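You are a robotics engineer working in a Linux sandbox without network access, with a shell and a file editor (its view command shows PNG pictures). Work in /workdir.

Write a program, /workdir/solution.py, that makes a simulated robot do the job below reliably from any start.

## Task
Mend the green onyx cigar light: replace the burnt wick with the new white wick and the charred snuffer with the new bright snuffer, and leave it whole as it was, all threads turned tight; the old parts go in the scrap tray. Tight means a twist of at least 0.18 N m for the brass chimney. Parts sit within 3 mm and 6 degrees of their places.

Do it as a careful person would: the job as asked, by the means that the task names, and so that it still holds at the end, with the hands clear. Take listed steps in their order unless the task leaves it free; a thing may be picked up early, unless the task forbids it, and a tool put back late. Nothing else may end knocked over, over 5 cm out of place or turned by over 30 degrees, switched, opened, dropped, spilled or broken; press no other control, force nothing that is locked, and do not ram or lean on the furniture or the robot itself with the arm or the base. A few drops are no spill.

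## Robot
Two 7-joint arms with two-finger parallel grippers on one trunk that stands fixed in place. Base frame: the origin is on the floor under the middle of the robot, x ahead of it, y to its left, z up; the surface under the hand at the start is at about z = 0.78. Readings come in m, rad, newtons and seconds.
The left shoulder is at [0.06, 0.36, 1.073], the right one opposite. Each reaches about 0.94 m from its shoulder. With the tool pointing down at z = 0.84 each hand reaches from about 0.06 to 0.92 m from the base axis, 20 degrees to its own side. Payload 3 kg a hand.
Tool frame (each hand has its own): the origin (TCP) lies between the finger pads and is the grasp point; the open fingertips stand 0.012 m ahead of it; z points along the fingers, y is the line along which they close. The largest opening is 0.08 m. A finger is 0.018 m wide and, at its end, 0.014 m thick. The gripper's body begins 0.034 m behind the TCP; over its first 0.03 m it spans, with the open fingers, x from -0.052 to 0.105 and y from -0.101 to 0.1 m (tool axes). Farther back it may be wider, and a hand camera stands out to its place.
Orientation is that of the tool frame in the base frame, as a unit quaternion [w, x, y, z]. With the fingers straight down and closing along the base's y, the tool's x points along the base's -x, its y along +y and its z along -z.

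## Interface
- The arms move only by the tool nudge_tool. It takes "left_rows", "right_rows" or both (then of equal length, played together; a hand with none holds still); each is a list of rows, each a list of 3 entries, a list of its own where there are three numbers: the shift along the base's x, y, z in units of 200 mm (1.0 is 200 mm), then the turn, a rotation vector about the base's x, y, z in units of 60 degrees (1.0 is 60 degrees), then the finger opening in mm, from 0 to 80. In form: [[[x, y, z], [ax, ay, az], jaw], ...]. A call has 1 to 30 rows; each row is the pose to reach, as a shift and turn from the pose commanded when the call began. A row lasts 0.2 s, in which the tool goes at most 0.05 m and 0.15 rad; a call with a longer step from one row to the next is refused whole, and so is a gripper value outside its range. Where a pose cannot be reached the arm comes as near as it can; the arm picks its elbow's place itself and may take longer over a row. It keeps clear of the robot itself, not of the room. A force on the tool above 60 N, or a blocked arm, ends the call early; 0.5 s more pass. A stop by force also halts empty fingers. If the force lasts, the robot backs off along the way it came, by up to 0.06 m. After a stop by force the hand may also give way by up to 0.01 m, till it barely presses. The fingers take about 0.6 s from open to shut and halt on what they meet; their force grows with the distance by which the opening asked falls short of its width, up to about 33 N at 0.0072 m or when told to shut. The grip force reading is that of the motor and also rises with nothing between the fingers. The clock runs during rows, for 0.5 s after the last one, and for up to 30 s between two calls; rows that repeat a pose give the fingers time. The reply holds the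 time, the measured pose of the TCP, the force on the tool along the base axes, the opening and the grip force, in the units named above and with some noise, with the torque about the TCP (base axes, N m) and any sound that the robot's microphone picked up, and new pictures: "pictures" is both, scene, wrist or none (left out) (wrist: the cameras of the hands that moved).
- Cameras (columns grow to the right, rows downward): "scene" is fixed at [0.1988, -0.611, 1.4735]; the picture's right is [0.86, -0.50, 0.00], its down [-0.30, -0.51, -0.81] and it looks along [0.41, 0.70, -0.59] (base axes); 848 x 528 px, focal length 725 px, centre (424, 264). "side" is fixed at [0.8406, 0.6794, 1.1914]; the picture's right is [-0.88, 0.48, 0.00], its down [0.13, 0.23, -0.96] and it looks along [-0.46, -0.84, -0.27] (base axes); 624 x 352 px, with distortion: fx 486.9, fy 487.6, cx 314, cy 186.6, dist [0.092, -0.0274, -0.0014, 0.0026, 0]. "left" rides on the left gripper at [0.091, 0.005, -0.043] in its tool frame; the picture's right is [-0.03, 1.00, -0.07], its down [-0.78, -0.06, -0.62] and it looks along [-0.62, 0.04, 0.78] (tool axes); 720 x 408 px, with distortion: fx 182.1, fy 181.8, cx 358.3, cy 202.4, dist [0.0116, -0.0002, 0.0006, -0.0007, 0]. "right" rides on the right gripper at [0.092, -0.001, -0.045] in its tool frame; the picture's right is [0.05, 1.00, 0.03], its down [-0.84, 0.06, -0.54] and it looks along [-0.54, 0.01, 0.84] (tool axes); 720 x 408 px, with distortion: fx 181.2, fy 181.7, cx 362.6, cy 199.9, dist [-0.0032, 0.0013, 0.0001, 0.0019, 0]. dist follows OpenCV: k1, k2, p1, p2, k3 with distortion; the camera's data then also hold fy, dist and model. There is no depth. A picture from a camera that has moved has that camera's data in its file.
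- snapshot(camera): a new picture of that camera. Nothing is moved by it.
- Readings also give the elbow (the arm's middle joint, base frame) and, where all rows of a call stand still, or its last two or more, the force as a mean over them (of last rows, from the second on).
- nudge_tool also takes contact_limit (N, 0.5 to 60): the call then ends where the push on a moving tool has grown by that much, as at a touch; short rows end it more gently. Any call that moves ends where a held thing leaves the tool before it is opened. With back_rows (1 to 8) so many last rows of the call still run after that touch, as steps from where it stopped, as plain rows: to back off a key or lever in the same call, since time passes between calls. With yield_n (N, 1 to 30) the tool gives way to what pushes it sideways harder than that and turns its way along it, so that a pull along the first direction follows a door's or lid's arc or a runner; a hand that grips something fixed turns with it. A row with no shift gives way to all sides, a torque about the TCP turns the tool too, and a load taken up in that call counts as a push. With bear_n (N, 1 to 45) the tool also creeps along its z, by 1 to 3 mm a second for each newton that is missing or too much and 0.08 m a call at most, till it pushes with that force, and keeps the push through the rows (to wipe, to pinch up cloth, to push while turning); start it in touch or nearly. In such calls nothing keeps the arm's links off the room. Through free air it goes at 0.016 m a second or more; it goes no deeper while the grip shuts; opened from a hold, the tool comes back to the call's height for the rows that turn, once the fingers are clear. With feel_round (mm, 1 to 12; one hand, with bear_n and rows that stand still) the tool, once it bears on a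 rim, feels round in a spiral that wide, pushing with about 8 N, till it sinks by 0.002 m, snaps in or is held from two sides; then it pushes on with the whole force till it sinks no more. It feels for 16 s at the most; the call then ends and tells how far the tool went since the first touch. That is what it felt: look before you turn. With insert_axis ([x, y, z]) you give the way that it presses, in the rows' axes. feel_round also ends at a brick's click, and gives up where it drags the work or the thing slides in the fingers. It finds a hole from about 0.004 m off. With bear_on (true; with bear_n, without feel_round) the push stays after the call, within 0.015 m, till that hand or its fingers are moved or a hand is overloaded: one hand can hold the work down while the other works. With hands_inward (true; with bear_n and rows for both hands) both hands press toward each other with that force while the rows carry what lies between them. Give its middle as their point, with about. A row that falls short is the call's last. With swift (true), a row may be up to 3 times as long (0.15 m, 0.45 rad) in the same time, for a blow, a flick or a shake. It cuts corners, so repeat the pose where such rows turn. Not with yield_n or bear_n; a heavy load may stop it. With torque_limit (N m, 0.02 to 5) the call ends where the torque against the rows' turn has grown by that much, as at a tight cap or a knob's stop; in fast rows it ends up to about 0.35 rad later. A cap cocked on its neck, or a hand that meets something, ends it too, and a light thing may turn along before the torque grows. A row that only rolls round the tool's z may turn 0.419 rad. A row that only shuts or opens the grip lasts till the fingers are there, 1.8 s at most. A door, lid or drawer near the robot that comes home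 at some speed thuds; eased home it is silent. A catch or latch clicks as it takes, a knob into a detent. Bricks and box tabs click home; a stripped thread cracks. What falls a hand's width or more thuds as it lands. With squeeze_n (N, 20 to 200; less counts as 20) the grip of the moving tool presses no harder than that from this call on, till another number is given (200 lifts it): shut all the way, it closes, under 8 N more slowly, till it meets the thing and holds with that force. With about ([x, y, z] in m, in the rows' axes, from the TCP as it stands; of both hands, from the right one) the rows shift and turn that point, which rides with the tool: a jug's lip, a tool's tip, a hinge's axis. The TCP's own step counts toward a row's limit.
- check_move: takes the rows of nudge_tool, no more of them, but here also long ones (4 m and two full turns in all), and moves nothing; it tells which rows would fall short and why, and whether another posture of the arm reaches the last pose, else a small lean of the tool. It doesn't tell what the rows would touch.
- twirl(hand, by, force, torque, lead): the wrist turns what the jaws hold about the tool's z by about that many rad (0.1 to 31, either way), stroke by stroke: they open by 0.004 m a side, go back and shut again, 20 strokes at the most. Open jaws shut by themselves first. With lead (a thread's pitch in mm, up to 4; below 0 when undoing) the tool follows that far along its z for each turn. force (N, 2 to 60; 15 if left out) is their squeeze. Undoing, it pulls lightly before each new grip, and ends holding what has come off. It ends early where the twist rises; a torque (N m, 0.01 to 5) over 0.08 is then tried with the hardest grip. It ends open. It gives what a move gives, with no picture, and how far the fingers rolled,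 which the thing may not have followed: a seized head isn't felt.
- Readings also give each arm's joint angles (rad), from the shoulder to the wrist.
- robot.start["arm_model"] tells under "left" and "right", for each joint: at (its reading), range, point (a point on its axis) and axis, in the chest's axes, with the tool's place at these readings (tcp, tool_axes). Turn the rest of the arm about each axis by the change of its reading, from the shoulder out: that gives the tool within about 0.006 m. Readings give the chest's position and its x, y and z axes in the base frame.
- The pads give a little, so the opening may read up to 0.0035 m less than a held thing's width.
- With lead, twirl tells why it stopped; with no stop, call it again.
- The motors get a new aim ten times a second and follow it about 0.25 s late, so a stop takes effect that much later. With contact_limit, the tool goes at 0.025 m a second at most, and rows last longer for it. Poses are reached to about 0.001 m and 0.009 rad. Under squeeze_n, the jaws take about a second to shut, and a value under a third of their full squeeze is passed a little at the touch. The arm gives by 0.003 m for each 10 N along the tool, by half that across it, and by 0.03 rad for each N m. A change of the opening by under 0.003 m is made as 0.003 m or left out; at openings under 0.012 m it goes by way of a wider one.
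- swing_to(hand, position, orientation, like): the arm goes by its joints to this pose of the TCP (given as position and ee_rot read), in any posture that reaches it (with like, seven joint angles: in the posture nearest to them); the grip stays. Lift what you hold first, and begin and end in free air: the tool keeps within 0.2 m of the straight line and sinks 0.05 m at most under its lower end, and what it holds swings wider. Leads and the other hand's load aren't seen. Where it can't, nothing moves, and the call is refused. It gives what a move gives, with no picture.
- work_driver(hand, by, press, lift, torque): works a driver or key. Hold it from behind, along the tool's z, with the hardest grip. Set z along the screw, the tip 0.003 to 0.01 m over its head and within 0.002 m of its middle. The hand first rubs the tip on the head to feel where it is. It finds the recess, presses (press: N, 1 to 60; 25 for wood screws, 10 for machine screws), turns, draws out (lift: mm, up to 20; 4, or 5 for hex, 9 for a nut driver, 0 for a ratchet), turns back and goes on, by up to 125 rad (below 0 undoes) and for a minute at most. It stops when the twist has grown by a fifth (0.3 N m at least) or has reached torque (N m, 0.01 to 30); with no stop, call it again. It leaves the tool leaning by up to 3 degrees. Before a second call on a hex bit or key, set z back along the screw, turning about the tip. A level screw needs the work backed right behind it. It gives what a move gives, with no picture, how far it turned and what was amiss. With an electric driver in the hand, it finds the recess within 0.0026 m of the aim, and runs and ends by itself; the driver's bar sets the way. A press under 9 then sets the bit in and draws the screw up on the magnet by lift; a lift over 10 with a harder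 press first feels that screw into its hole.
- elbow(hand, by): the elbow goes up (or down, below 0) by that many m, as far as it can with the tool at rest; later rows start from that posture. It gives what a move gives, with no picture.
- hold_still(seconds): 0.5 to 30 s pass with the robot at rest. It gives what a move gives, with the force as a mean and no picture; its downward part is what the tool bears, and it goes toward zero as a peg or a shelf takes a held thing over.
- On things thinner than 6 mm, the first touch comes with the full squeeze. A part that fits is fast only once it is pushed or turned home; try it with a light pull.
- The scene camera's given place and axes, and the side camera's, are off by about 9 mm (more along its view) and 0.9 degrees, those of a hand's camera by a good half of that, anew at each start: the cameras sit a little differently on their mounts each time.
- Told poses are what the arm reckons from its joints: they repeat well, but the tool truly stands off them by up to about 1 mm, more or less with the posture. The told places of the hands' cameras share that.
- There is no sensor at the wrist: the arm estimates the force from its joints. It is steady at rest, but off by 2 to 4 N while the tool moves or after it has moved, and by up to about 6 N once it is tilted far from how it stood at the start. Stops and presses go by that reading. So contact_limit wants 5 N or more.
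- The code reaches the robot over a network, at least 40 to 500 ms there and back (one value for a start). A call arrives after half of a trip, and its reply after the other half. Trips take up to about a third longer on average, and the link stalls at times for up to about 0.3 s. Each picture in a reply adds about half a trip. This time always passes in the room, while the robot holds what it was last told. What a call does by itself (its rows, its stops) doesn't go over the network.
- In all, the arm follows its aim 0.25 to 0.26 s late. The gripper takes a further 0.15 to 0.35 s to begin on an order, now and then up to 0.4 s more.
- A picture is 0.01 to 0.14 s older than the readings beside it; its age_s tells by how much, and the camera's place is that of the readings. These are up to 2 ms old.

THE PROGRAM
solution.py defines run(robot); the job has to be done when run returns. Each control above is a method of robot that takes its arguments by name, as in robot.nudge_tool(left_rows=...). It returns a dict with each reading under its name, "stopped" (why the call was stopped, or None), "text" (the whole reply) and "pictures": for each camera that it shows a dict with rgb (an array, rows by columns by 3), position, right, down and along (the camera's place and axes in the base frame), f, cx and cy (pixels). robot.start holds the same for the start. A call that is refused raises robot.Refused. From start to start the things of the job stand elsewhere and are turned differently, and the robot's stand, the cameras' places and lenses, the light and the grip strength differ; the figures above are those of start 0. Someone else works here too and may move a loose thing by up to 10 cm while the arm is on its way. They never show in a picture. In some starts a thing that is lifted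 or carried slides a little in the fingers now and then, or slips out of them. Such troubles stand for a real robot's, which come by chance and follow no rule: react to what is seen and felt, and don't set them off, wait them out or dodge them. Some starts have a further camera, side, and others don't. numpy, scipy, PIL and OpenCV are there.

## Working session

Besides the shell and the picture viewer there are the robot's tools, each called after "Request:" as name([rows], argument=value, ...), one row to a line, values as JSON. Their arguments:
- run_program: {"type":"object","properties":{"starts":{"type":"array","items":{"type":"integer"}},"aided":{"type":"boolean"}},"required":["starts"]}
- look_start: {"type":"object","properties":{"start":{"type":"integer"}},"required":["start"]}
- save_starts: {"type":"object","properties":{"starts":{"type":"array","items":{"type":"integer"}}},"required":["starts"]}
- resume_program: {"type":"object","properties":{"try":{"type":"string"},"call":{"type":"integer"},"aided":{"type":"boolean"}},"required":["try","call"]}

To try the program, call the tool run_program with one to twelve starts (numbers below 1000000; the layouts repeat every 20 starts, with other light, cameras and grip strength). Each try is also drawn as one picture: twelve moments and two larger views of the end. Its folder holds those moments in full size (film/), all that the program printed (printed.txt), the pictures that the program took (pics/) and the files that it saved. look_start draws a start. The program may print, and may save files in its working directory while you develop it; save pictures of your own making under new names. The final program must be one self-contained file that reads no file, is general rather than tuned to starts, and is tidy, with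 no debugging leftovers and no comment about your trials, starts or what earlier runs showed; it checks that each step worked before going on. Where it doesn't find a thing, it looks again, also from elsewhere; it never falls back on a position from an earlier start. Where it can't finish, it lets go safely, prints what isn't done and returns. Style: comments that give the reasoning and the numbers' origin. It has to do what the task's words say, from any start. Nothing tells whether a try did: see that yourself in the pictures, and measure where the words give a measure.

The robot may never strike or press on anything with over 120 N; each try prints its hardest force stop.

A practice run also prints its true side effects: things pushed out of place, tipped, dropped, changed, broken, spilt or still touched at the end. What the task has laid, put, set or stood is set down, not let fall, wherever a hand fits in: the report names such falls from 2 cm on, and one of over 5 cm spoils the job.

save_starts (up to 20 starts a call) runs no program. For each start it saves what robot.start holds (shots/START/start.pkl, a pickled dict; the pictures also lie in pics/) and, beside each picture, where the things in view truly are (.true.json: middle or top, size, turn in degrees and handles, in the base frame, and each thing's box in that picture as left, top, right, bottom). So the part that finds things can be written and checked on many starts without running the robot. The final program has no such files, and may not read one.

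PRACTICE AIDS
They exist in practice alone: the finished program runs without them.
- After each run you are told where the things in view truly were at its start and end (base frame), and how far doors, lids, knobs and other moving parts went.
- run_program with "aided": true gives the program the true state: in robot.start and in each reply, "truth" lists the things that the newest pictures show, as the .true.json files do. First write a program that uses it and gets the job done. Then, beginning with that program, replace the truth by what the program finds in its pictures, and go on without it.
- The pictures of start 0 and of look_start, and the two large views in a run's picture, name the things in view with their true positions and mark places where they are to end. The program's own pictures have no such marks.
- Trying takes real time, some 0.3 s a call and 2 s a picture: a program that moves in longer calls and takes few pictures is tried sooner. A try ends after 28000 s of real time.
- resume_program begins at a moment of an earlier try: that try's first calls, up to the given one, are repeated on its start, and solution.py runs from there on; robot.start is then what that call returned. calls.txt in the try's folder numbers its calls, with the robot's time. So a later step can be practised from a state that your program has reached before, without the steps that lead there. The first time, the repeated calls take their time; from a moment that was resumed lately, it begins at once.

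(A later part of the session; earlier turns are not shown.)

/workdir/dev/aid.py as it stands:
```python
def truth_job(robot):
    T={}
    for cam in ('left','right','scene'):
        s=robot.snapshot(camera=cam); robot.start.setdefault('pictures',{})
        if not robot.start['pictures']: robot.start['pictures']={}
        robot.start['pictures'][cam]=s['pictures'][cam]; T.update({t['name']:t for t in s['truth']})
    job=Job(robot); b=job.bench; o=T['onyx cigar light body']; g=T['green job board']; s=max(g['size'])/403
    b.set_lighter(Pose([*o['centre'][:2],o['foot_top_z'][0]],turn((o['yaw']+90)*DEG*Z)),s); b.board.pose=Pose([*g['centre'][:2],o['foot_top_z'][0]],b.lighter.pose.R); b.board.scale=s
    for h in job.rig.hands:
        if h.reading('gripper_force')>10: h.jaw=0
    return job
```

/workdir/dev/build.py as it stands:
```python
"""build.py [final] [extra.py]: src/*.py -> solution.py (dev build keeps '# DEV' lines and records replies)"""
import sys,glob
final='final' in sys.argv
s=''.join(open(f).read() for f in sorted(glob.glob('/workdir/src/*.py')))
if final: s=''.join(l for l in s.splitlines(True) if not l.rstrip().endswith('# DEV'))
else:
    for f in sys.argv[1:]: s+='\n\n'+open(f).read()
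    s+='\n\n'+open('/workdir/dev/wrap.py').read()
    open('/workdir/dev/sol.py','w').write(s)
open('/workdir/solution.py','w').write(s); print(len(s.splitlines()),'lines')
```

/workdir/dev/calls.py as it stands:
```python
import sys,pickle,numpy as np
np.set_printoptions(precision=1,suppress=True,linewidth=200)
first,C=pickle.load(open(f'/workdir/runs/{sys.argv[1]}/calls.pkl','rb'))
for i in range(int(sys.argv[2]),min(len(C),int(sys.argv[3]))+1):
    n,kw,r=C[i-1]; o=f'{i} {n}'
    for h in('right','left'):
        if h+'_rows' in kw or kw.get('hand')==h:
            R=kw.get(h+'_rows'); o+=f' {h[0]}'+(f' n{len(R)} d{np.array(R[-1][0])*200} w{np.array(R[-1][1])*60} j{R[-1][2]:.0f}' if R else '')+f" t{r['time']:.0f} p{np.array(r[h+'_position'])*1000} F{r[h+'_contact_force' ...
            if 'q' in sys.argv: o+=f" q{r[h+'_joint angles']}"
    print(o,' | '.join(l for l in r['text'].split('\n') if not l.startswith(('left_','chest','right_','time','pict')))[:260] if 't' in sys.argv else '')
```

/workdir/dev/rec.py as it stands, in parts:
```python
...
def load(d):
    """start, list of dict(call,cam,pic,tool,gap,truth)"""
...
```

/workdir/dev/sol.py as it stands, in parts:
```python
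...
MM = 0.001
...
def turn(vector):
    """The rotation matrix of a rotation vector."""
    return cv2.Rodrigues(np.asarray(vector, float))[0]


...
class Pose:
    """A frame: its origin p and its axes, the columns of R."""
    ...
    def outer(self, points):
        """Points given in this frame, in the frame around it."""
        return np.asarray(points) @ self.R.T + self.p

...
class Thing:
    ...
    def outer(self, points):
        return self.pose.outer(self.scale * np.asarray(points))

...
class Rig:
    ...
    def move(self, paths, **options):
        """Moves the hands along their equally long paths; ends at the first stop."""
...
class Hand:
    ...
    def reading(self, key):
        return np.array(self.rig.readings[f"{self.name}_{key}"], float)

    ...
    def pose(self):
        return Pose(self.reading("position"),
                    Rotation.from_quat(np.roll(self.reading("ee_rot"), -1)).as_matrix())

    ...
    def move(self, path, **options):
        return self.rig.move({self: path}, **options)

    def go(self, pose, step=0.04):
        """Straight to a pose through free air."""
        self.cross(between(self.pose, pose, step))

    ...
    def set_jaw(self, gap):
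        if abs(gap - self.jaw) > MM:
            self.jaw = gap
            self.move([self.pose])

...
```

Request:
run_program(starts=[0,2], aided=true)

```text
start 0: the program ran to its end; ended at 376 s after 128 calls; force stops 0; side effects: dl wick is still touched; picture: runs/029_start0/film.png
truly, at the start (base frame, m): white wick middle [0.594, -0.194, 0.8], turned 13.0 degrees; brass chimney middle [0.549, -0.019, 0.876], turned -91.0 degrees; bright snuffer middle [0.598, -0.135, 0.809], turned -81.0 degrees; charred snuffer middle [0.549, -0.019, 0.907], turned -91.0 degrees; scrap top [0.427, -0.009, 0.796], turned -168.0 degrees; cotton swab middle [0.678, -0.368, 0.867], turned 131.0 degrees; cotton swab middle [0.716, -0.358, 0.867], turned 131.0 degrees; cotton swab middle [0.663, -0.404, 0.867], turned 131.0 degrees; small screwdriver middle [0.736, -0.329, 0.851], turned -29.0 degrees; wooden tool block middle [0.697, -0.363, 0.802], turned -49.0 degrees; toothbrush middle [0.728, -0.251, 0.789], turned -26.0 degrees; yellow polishing cloth middle [0.75, 0.075, 0.781], its own corners [[0.657, 0.181, 0.781], [0.643, -0.013, 0.781], [0.837, -0.028, 0.781], [0.851, 0.166, 0.781]], 100% lying open; onyx cigar light body middle [0.549, -0.019, 0.835], turned -91.0 degrees; felt polishing block middle [0.825, -0.102, 0.794], turned -41.0 degrees; glass soaking dish middle [0.896, -0.288, 0.803], turned -94.0 degrees; spirit bottle cap middle [0.991, -0.334, 0.905], turned -37.0 degrees
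truly, at the end (base frame, m): white wick middle [0.548, -0.02, 0.908], turned 42.0 degrees; steel wick collar middle [0.537, -0.133, 0.799], turned -136.0 degrees; brass chimney middle [0.521, 0.086, 0.812], turned 166.0 degrees; bright snuffer middle [0.598, -0.135, 0.809], turned -81.0 degrees; burnt wick middle [0.426, 0.011, 0.803], turned -84.0 degrees; charred snuffer middle [0.439, -0.033, 0.814], turned -117.0 degrees; scrap top [0.427, -0.009, 0.796], turned -168.0 degrees; onyx cigar light body middle [0.548, -0.02, 0.835], turned -91.0 degrees; green job board middle [0.498, -0.018, 0.804], turned -91.0 degrees; scrap tray middle [0.427, -0.009, 0.801], turned -168.0 degrees; yellow polishing cloth middle [0.75, 0.075, 0.781], its own corners [[0.657, 0.181, 0.781], [0.643, -0.013, 0.781], [0.837, -0.028, 0.781], [0.851, 0.166, 0.781]], 100% lying open; toothbrush middle [0.728, -0.251, 0.789], turned -26.0 degrees; felt polishing block middle [0.825, -0.102, 0.794], turned -41.0 degrees; small screwdriver middle [0.736, -0.329, 0.851], turned -29.0 degrees; cotton swab middle [0.678, -0.368, 0.867], turned 131.0 degrees; cotton swab middle [0.716, -0.358, 0.867], turned 131.0 degrees
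truly, parts that move: swab tin lid turns from 0 (shut) to 102 (open) degrees: -0 at the start, -0 to -0 on the way, -0 at the end
Traceback (most recent call last):
  File "solution.py", line 1664, in run
    try: _run(r)
         ~~~~^^^
  File "solution.py", line 1628, in run
    Job(robot).run()
    ~~~~~~~~~~~~~~^^
  File "solution.py", line 1617, in run
    self.insert(hand, part)
    ~~~~~~~~~~~^^^^^^^^^^^^
  File "solution.py", line 1561, in insert
    self.refit_lighter([hand.look()])
    ~~~~~~~~~~~~~~~~~~^^^^^^^^^^^^^^^
  File "solution.py", line 1385, in refit_lighter
    raise Trouble("the lighter is not where it was")
<run_path>.Trouble: the lighter is not where it was

start 2: the program ran to its end; ended at 377 s after 92 calls; force stops 0; side effects: the hand isn't clear of dl chimney; picture: runs/029_start2/film.png
truly, at the start (base frame, m): white wick middle [0.702, -0.104, 0.769], turned -94.0 degrees; brass chimney middle [0.621, -0.13, 0.833], turned -97.0 degrees; bright snuffer middle [0.566, -0.272, 0.769], turned 86.0 degrees; charred snuffer middle [0.621, -0.13, 0.864], turned -97.0 degrees; scrap top [0.598, 0.001, 0.755], turned 121.0 degrees; cotton swab middle [0.64, -0.423, 0.822], turned 71.0 degrees; cotton swab middle [0.676, -0.419, 0.822], turned 71.0 degrees; cotton swab middle [0.702, -0.445, 0.822], turned 71.0 degrees; scrap tray middle [0.598, 0.001, 0.76], turned 121.0 degrees; green job board middle [0.573, -0.124, 0.763], turned -97.0 degrees; onyx cigar light body middle [0.621, -0.13, 0.794], turned -97.0 degrees; small screwdriver middle [0.736, -0.449, 0.807], turned -89.0 degrees; wooden tool block middle [0.689, -0.432, 0.76], turned -109.0 degrees; toothbrush middle [0.781, -0.334, 0.747], turned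 14.0 degrees
truly, at the end (base frame, m): white wick middle [0.702, -0.104, 0.769], turned -94.0 degrees; brass chimney middle [0.621, -0.13, 0.837], turned 38.0 degrees; bright snuffer middle [0.566, -0.272, 0.769], turned 86.0 degrees; charred snuffer middle [0.575, -0.01, 0.773], turned -10.0 degrees; scrap top [0.598, 0.001, 0.755], turned 121.0 degrees; onyx cigar light body middle [0.621, -0.13, 0.794], turned -97.0 degrees; green job board middle [0.573, -0.124, 0.763], turned -97.0 degrees; scrap tray middle [0.598, 0.001, 0.76], turned 121.0 degrees; yellow polishing cloth middle [0.809, -0.042, 0.741], its own corners [[0.723, 0.058, 0.741], [0.709, -0.123, 0.741], [0.891, -0.138, 0.741], [0.905, 0.043, 0.741]], 100% lying open; felt polishing block middle [0.861, -0.216, 0.765], turned 141.0 degrees; toothbrush middle [0.781, -0.334, 0.747], turned 14.0 degrees; cotton swab middle [0.676, -0.419, 0.822], turned 71.0 degrees; cotton swab middle [0.64, -0.423, 0.822], turned 71.0 degrees; wooden tool block middle [0.689, -0.432, 0.76], turned -109.0 degrees; cotton swab middle [0.702, -0.445, 0.822], turned 71.0 degrees; small screwdriver middle [0.736, -0.449, 0.807], turned -89.0 degrees
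truly, parts that move: swab tin lid turns from 0 (shut) to 102 (open) degrees: -0 at the start, -0 to -0 on the way, -0 at the end
Traceback (most recent call last):
  File "solution.py", line 1664, in run
    try: _run(r)
         ~~~~^^^
  File "solution.py", line 1628, in run
    Job(robot).run()
    ~~~~~~~~~~~~~~^^
  File "solution.py", line 1607, in run
    hand = self.take(part, goals)
  File "solution.py", line 1519, in take
    self.unscrew(hand)
    ~~~~~~~~~~~~^^^^^^
  File "solution.py", line 1489, in unscrew
    raise Trouble("the chimney did not come off")
<run_path>.Trouble: the chimney did not come off
```

```bash
cd /workdir && dev/lg 029_start0 22; dev/lg 029_start2 84; python3 dev/calls.py 029_start2 89 92 t
```

```text
[23] lighter 0.66 1.04 [-0.42 -0.02 0. ] E[-0.3 -0.26 1.4 ]
[25] grip charred snuffer right pitch 22.00 off [-0.23 0.74 -0.04] gap -1.08 [0.9 -0.3 0.8] G 32.8
[29] grip chimney left pitch 90.00 off [-0.16 0.16 0.03] gap -1.45 [-1.1 -1.4 -0.4] G 32.5
[34] push [0.8 -0.5 2.3] [-2.1 -1. -14.1] [0.6 -0.3 -0.1] [1. -1.1 15. ]
[37] -> nudge_tool stopped in row 1 (right hand): the held thing left the tool; the commanded pose is now the measured one 
[44] plan charred snuffer right 8.43
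[48] lighter 0.65 1.04 [-1.28 -0.77 0. ] E[-0.58 -0.03 1.4 ]
[50] grip charred snuffer right pitch 70.00 off [0.66 -0.19 -0.23] gap -0.08 [1.9 1.6 0.6] G 33.2
[54] grip chimney left pitch 80.00 off [-0.03 -0.91 -0.12] gap -1.75 [4. -0.6 0.7] G 32.7
[57] push [0.1 0. 0. ] [0.7 -1.5 -12.8] [-0.1 0.1 0.2] [-3.8 2.2 12. ]
[59] -> nudge_tool None pop
[68] swing
[72] held E[0.87 -0.37 1.03] tilt 56/56
[73] set down -0.89 [-0.4 1.2 1.4]
[76] left charred snuffer E[-1.02 0.56 1.14] tilt 56/58
[76] plan chimney right 1.61
[78] lighter 0.63 1.04 [0.53 0.62 0. ] E[-0.05 -0.41 1.4 ]
[80] grip chimney right pitch 0.00 off [-0.05 0.51 0.18] gap -0.05 [2.2 0. 0.7] G 33.1
[82] -> twirl it has come off its thread and is still held 
[87] held E[0.8 -0.43 1.22] tilt 0/1
[88] set down 0.11 [0.6 0. -0.8]
[91] left chimney E[0.95 0.75 1.32] tilt 0/0
[91] plan collar right 2.60
[94] lighter 0.67 1.04 [-0.43 -0.16 0. ] E[-0.48 0.44 1.4 ]
[96] grip collar right pitch 0.00 off [0.38 0.46 0.68] gap -0.97 [0.3 0.3 1.4] G 33.2
[99] held E[0.58 -0.39 1.69] tilt 0/0
[100] set down 0.10 [0.1 1.5 2.3]
[103] left collar E[0.65 -0.44 1.29] tilt 0/0
[103] plan burnt wick right 4.98
[105] lighter 0.63 1.04 [0.27 0.24 0. ] E[-0.21 0.68 1.4 ]
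[107] grip burnt wick right pitch 20.00 off [0.01 -0.17 -0.82] gap -0.83 [-0.5 1. -0.1] G 32.6
[111] held E[-0.82 0.1 -0.17] tilt 70/70
[112] set down -4.11 [0. 2.1 3. ]
[115] left burnt wick E[0.96 3. 2.95] tilt 70/80
[120] locate white wick [(0.06), (0.77)] 0.77 0.52 E[-0.07 0.81 0.98] tilt 90/90
[120] plan white wick right 10.20
[122] hover 0.64 [0.16 -0.1 -0.17] E[0.09 0.71 0.81] tilt 90/90
[124] grip white wick right pitch 80.00 off [0.24 0.07 -0.2 ] gap -0.83 [0.2 1.1 0.3] G 32.9
[128] lighter 0.34 1.04 [-0.2 0.2 0. ] E[-0.41 0.88 1.4 ]
[128] cpu 52.08
[85] left charred snuffer E[-1.43 0.44 -1.67] tilt 56/58
[85] plan chimney right 1.65
[87] lighter 0.50 1.01 [-0.42 0.81 0. ] E[-0.66 1.05 0.51]
[89] grip chimney right pitch 0.00 off [0.76 -0.05 0.33] gap -0.56 [0.4 -1.6 1.6] G 56.0
[92] cpu 41.84
89 nudge_tool r n1 d[0. 0. 0.] w[0. 0. 0.] j0 t179 p[ 621.7 -129.   852.8] F[0.4, -1.6, 1.6] g29.0/56.0 right joints allow a turn about the tool's z of: [1.047, -5.934]
90 twirl r t244 p[ 620.7 -129.9  856.1] F[2.2, -2.4, -0.5] g45.0/0.1 fingers rolled: -14.853 | strokes: 6
91 twirl r t307 p[ 621.2 -129.6  858.8] F[2.0, -0.7, 0.6] g45.2/0.2 fingers rolled: -9.442 | strokes: 6
92 twirl r t377 p[ 620.5 -130.8  863.7] F[0.5, -0.2, 1.3] g44.3/0.0 fingers rolled: -12.235 | strokes: 6
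```

```bash
cd /workdir && python3 dev/calls.py 029_start0 80 83 t;  python3 dev/calls.py 028_start2 92 95 t; python3 dev/calls.py 017_start0 50 52 t; python3 dev/calls.py 029_start2 89 92 q | sed 's/.*q\[/q[/'; dev/py - <<'E'
import pickle
first,C=pickle.load(open('/workdir/runs/029_start2/calls.pkl','rb'))
print(first['arm_model']['right']['range'])
print([t for t in first['truth'] if t['name']=='brass chimney'])
E
```

```text
80 nudge_tool r n1 d[0. 0. 0.] w[0. 0. 0.] j0 t178 p[548.4 -19.1 896.4] F[2.2, 0.0, 0.7] g30.4/33.1 right joints allow a turn about the tool's z of: [2.443, -3.84]
81 twirl r t252 p[548.3 -20.  900.6] F[0.6, 0.1, 1.2] g47.2/0.0 fingers rolled: -16.074 | strokes: 7
82 twirl r t285 p[547.8 -19.9 906.8] F[-1.2, 0.3, 0.1] g30.4/33.2 fingers rolled: -6.283 | strokes: 3 | stopped: it has come off its thread and is still held
83 nudge_tool r n8 d[ 0.   0.  34.5] w[0. 0. 0.] j0 t287 p[547.4 -20.4 941.4] F[0.1, 0.5, -0.4] g30.4/32.8 right joints allow a turn about the tool's z of: [5.934, -0.349]
92 nudge_tool r n1 d[0. 0. 0.] w[0. 0. 0.] j0 t191 p[ 620.2 -129.1  852. ] F[3.5, -2.2, 1.0] g29.3/55.6 right joints allow a turn about the tool's z of: [4.189, -2.618]
93 twirl r t260 p[ 620.7 -129.3  856. ] F[0.2, -1.8, 0.4] g45.0/0.1 fingers rolled: -14.835 | strokes: 6
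94 twirl r t293 p[ 620.5 -128.8  862.6] F[2.0, -2.4, 0.4] g29.0/56.5 fingers rolled: -6.283 | strokes: 3 | stopped: it has come off its thread and is still held
95 nudge_tool r n8 d[ 0.   0.  33.5] w[0. 0. 0.] j0 t295 p[ 620.1 -129.   895.5] F[1.3, 0.6, 0.2] g29.0/55.8 right joints allow a turn about the tool's z of: [6.283, -0.349]
50 nudge_tool r n1 d[0. 0. 0.] w[0. 0. 0.] j0 t125 p[548.3 -19.  895.4] F[0.9, 1.8, 1.0] g30.4/32.7 right joints allow a turn about the tool's z of: [4.189, -2.793]
51 twirl r t198 p[548.9 -19.8 898.4] F[-0.4, 0.6, 0.8] g47.5/0.0 fingers rolled: -15.027 | strokes: 7
52 twirl r t231 p[548.7 -20.  903.9] F[0.4, 1.0, -0.4] g30.4/33.1 fingers rolled: -6.283 | strokes: 3 | stopped: it has come off its thread and is still held
q[0.384, 0.485, 0.007, 2.0, -0.012, 0.656, 1.59] 
q[-0.438, 0.712, 0.876, 1.962, -0.73, 0.827, -3.384] 
q[-0.562, 0.834, 1.035, 1.943, -0.901, 0.925, -3.644] 
q[-0.442, 0.691, 0.881, 1.969, -0.724, 0.831, -3.321] 
[[-2.86234, 2.86234], [-1.72788, 1.72788], [-2.86234, 2.86234], [0.10472, 3.03687], [-2.86234, 2.86234], [-0.57596, 3.12414], [-3.64774, 2.07694]]
[{'name': 'brass chimney', 'centre': [0.621, -0.13, 0.833], 'size': [0.03, 0.03, 0.039], 'yaw': -97.0, 'tilt': 0, 'foot_top_z': [0.813, 0.852]}]
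```

```bash
cd /workdir && cat >> dev/aid.py <<'E'
def tz(robot,*names,cam='right'):
    T={t['name']:t for t in robot.snapshot(camera=cam).get('truth') or [] if 'centre' in t}
    return ' '.join(f"{n[:5]}{np.array(T[n]['centre'])/MM}/{T[n].get('tilt')}/{T[n].get('yaw')}" for n in T if any(k in n for k in names))
E
cat > dev/x_t.py <<'E'
def run(robot):
    job=truth_job(robot); rig=job.rig; R=rig.right; b=job.bench
    print(tz(robot,'chimney','onyx'))
    p=Pose(b.chimney.outer(26*Z)+.0155*Z,R.pose.R)
    def roll(a,dz=0,**kw):
        s=R.pose; n=int(abs(a)/.4)+1
        return R.move([Pose(s.p+dz*t*Z,s.R@turn(a*t*Z)) for t in np.r_[1:n+1,n]/n],**kw)
    R.go(p)
    for i in range(5):
        roll(2.5); R.go(Pose(p.p+i*.0006*Z,R.pose.R)); R.set_jaw(0); f=R.reading('contact_force'); roll(-2.5,.0006)
        o=tz(robot,'chimney'); f1=R.reading('contact_force')-f
        R.go(R.pose+.004*Z,.001); print(i,o,f1,R.reading('contact_force')-f,tz(robot,'chimney','onyx'),R.reading('joint angles')[[0,6]])
        R.go(R.pose+-.004*Z,.001); R.set_jaw(.04)
E
python3 dev/build.py dev/aid.py dev/x_t.py
```

```text
1699 lines
```

Request:
resume_program(try="runs/029_start2", call=90, aided=true)

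```text
start 2: the program ran to its end; ended at 302 s after 50 calls; force stops 0; side effects: the hand isn't clear of dl chimney; picture: runs/030_start2/film.png
truly, at the start (base frame, m): white wick middle [0.702, -0.104, 0.769], turned -94.0 degrees; brass chimney middle [0.621, -0.13, 0.833], turned -97.0 degrees; bright snuffer middle [0.566, -0.272, 0.769], turned 86.0 degrees; charred snuffer middle [0.621, -0.13, 0.864], turned -97.0 degrees; scrap top [0.598, 0.001, 0.755], turned 121.0 degrees; cotton swab middle [0.64, -0.423, 0.822], turned 71.0 degrees; cotton swab middle [0.676, -0.419, 0.822], turned 71.0 degrees; cotton swab middle [0.702, -0.445, 0.822], turned 71.0 degrees; scrap tray middle [0.598, 0.001, 0.76], turned 121.0 degrees; green job board middle [0.573, -0.124, 0.763], turned -97.0 degrees; onyx cigar light body middle [0.621, -0.13, 0.794], turned -97.0 degrees; small screwdriver middle [0.736, -0.449, 0.807], turned -89.0 degrees; wooden tool block middle [0.689, -0.432, 0.76], turned -109.0 degrees; toothbrush middle [0.781, -0.334, 0.747], turned 14.0 degrees
truly, at the end (base frame, m): white wick middle [0.702, -0.104, 0.769], turned -94.0 degrees; brass chimney middle [0.621, -0.13, 0.837], turned 14.0 degrees; bright snuffer middle [0.566, -0.272, 0.769], turned 86.0 degrees; charred snuffer middle [0.576, -0.01, 0.773], turned -10.0 degrees; scrap top [0.598, 0.001, 0.755], turned 121.0 degrees; onyx cigar light body middle [0.621, -0.13, 0.794], turned -97.0 degrees; green job board middle [0.573, -0.124, 0.763], turned -97.0 degrees; scrap tray middle [0.598, 0.001, 0.76], turned 121.0 degrees; yellow polishing cloth middle [0.809, -0.042, 0.741], its own corners [[0.723, 0.058, 0.741], [0.709, -0.123,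 0.741], [0.891, -0.138, 0.741], [0.905, 0.043, 0.741]], 100% lying open; felt polishing block middle [0.861, -0.216, 0.765], turned 141.0 degrees; toothbrush middle [0.781, -0.334, 0.747], turned 14.0 degrees; cotton swab middle [0.676, -0.419, 0.822], turned 71.0 degrees; cotton swab middle [0.64, -0.423, 0.822], turned 71.0 degrees; wooden tool block middle [0.689, -0.432, 0.76], turned -109.0 degrees; cotton swab middle [0.702, -0.445, 0.822], turned 71.0 degrees; small screwdriver middle [0.736, -0.449, 0.807], turned -89.0 degrees
truly, parts that move: swab tin lid turns from 0 (shut) to 102 (open) degrees: -0 at the start, -0 to -0 on the way, -0 at the end
brass[ 621. -130.  836.]/0/35.0 onyx [ 621. -130.  794.]/0/-97.0
0 brass[ 621. -130.  837.]/0/178.0 [-1.4  1.2 -1.9] [-1.8 -0.6 -9.4] brass[ 621. -131.  839.]/0/177.0 onyx [ 621. -131.  795.]/0/-97.0 [-0.42 -3.39]
1 brass[ 621. -131.  837.]/1/-41.0 [-1.5 -1.6  0.8] [-1.1 -1.7  0.3] brass[ 621. -130.  841.]/1/-41.0 onyx [ 621. -130.  794.]/0/-97.0 [-0.43 -3.4 ]
2 brass[ 621. -130.  838.]/2/104.0 [ 0.5 -0.6  0.9] [ 1.  -0.7 -0.5] brass[ 621. -131.  841.]/2/104.0 onyx [ 621. -130.  794.]/0/-97.0 [-0.45 -3.4 ]
3 brass[ 621. -130.  838.]/1/-113.0 [ 0.9 -1.6 -0.5] [-0.5 -1.5 -0.6] brass[ 621. -129.  841.]/1/-113.0 onyx [ 621. -130.  794.]/0/-97.0 [-0.44 -3.39]
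4 brass[ 621. -131.  837.]/1/30.0 [-3.8  3.7  1.5] [-2.7  1.  -0.3] brass[ 621. -132.  841.]/1/30.0 onyx [ 621. -130.  794.]/0/-97.0 [-0.42 -3.39]
```

```bash
cd /workdir && ls && ls src dev runs && wc -l src/*.py
```

```text
dev
pics
runs
shots
solution.py
src
start0
v
dev:
aid.py
build.py
calls.py
head1.py
lg
lib0.py
mont.py
py
rec.py
sol.py
t_felt.py
t_find.py
vis0.py
wrap.py
x_pull.py
x_survey.py
x_t.py

runs:
002_start0
003_start12
004_start11
005_start11
006_start11
007_start11
008_start11
009_start11
010_start11
011_start11
012_start11
013_start11
014_start11
015_start0
015_start14
016_start0
016_start1
016_start12
016_start13
016_start19
016_start2
016_start5
016_start7
017_start0
017_start2
018_start2
019_start2
020_start2
021_start2
022_start2
023_start1
023_start3
023_start4
023_start5
023_start6
023_start7
023_start8
023_start9
024_start2
025_start2
026_start2
027_start2
028_start0
028_start2
029_start0
029_start2
030_start2

src:
10_geometry.py
20_arm.py
30_shapes.py
35_kit.py
40_cameras.py
45_fitting.py
47_search.py
50_hands.py
60_planning.py
70_job.py
  118 src/10_geometry.py
   97 src/20_arm.py
  170 src/30_shapes.py
  111 src/35_kit.py
  155 src/40_cameras.py
   87 src/45_fitting.py
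  137 src/47_search.py
  248 src/50_hands.py
  171 src/60_planning.py
  334 src/70_job.py
 1628 total
```

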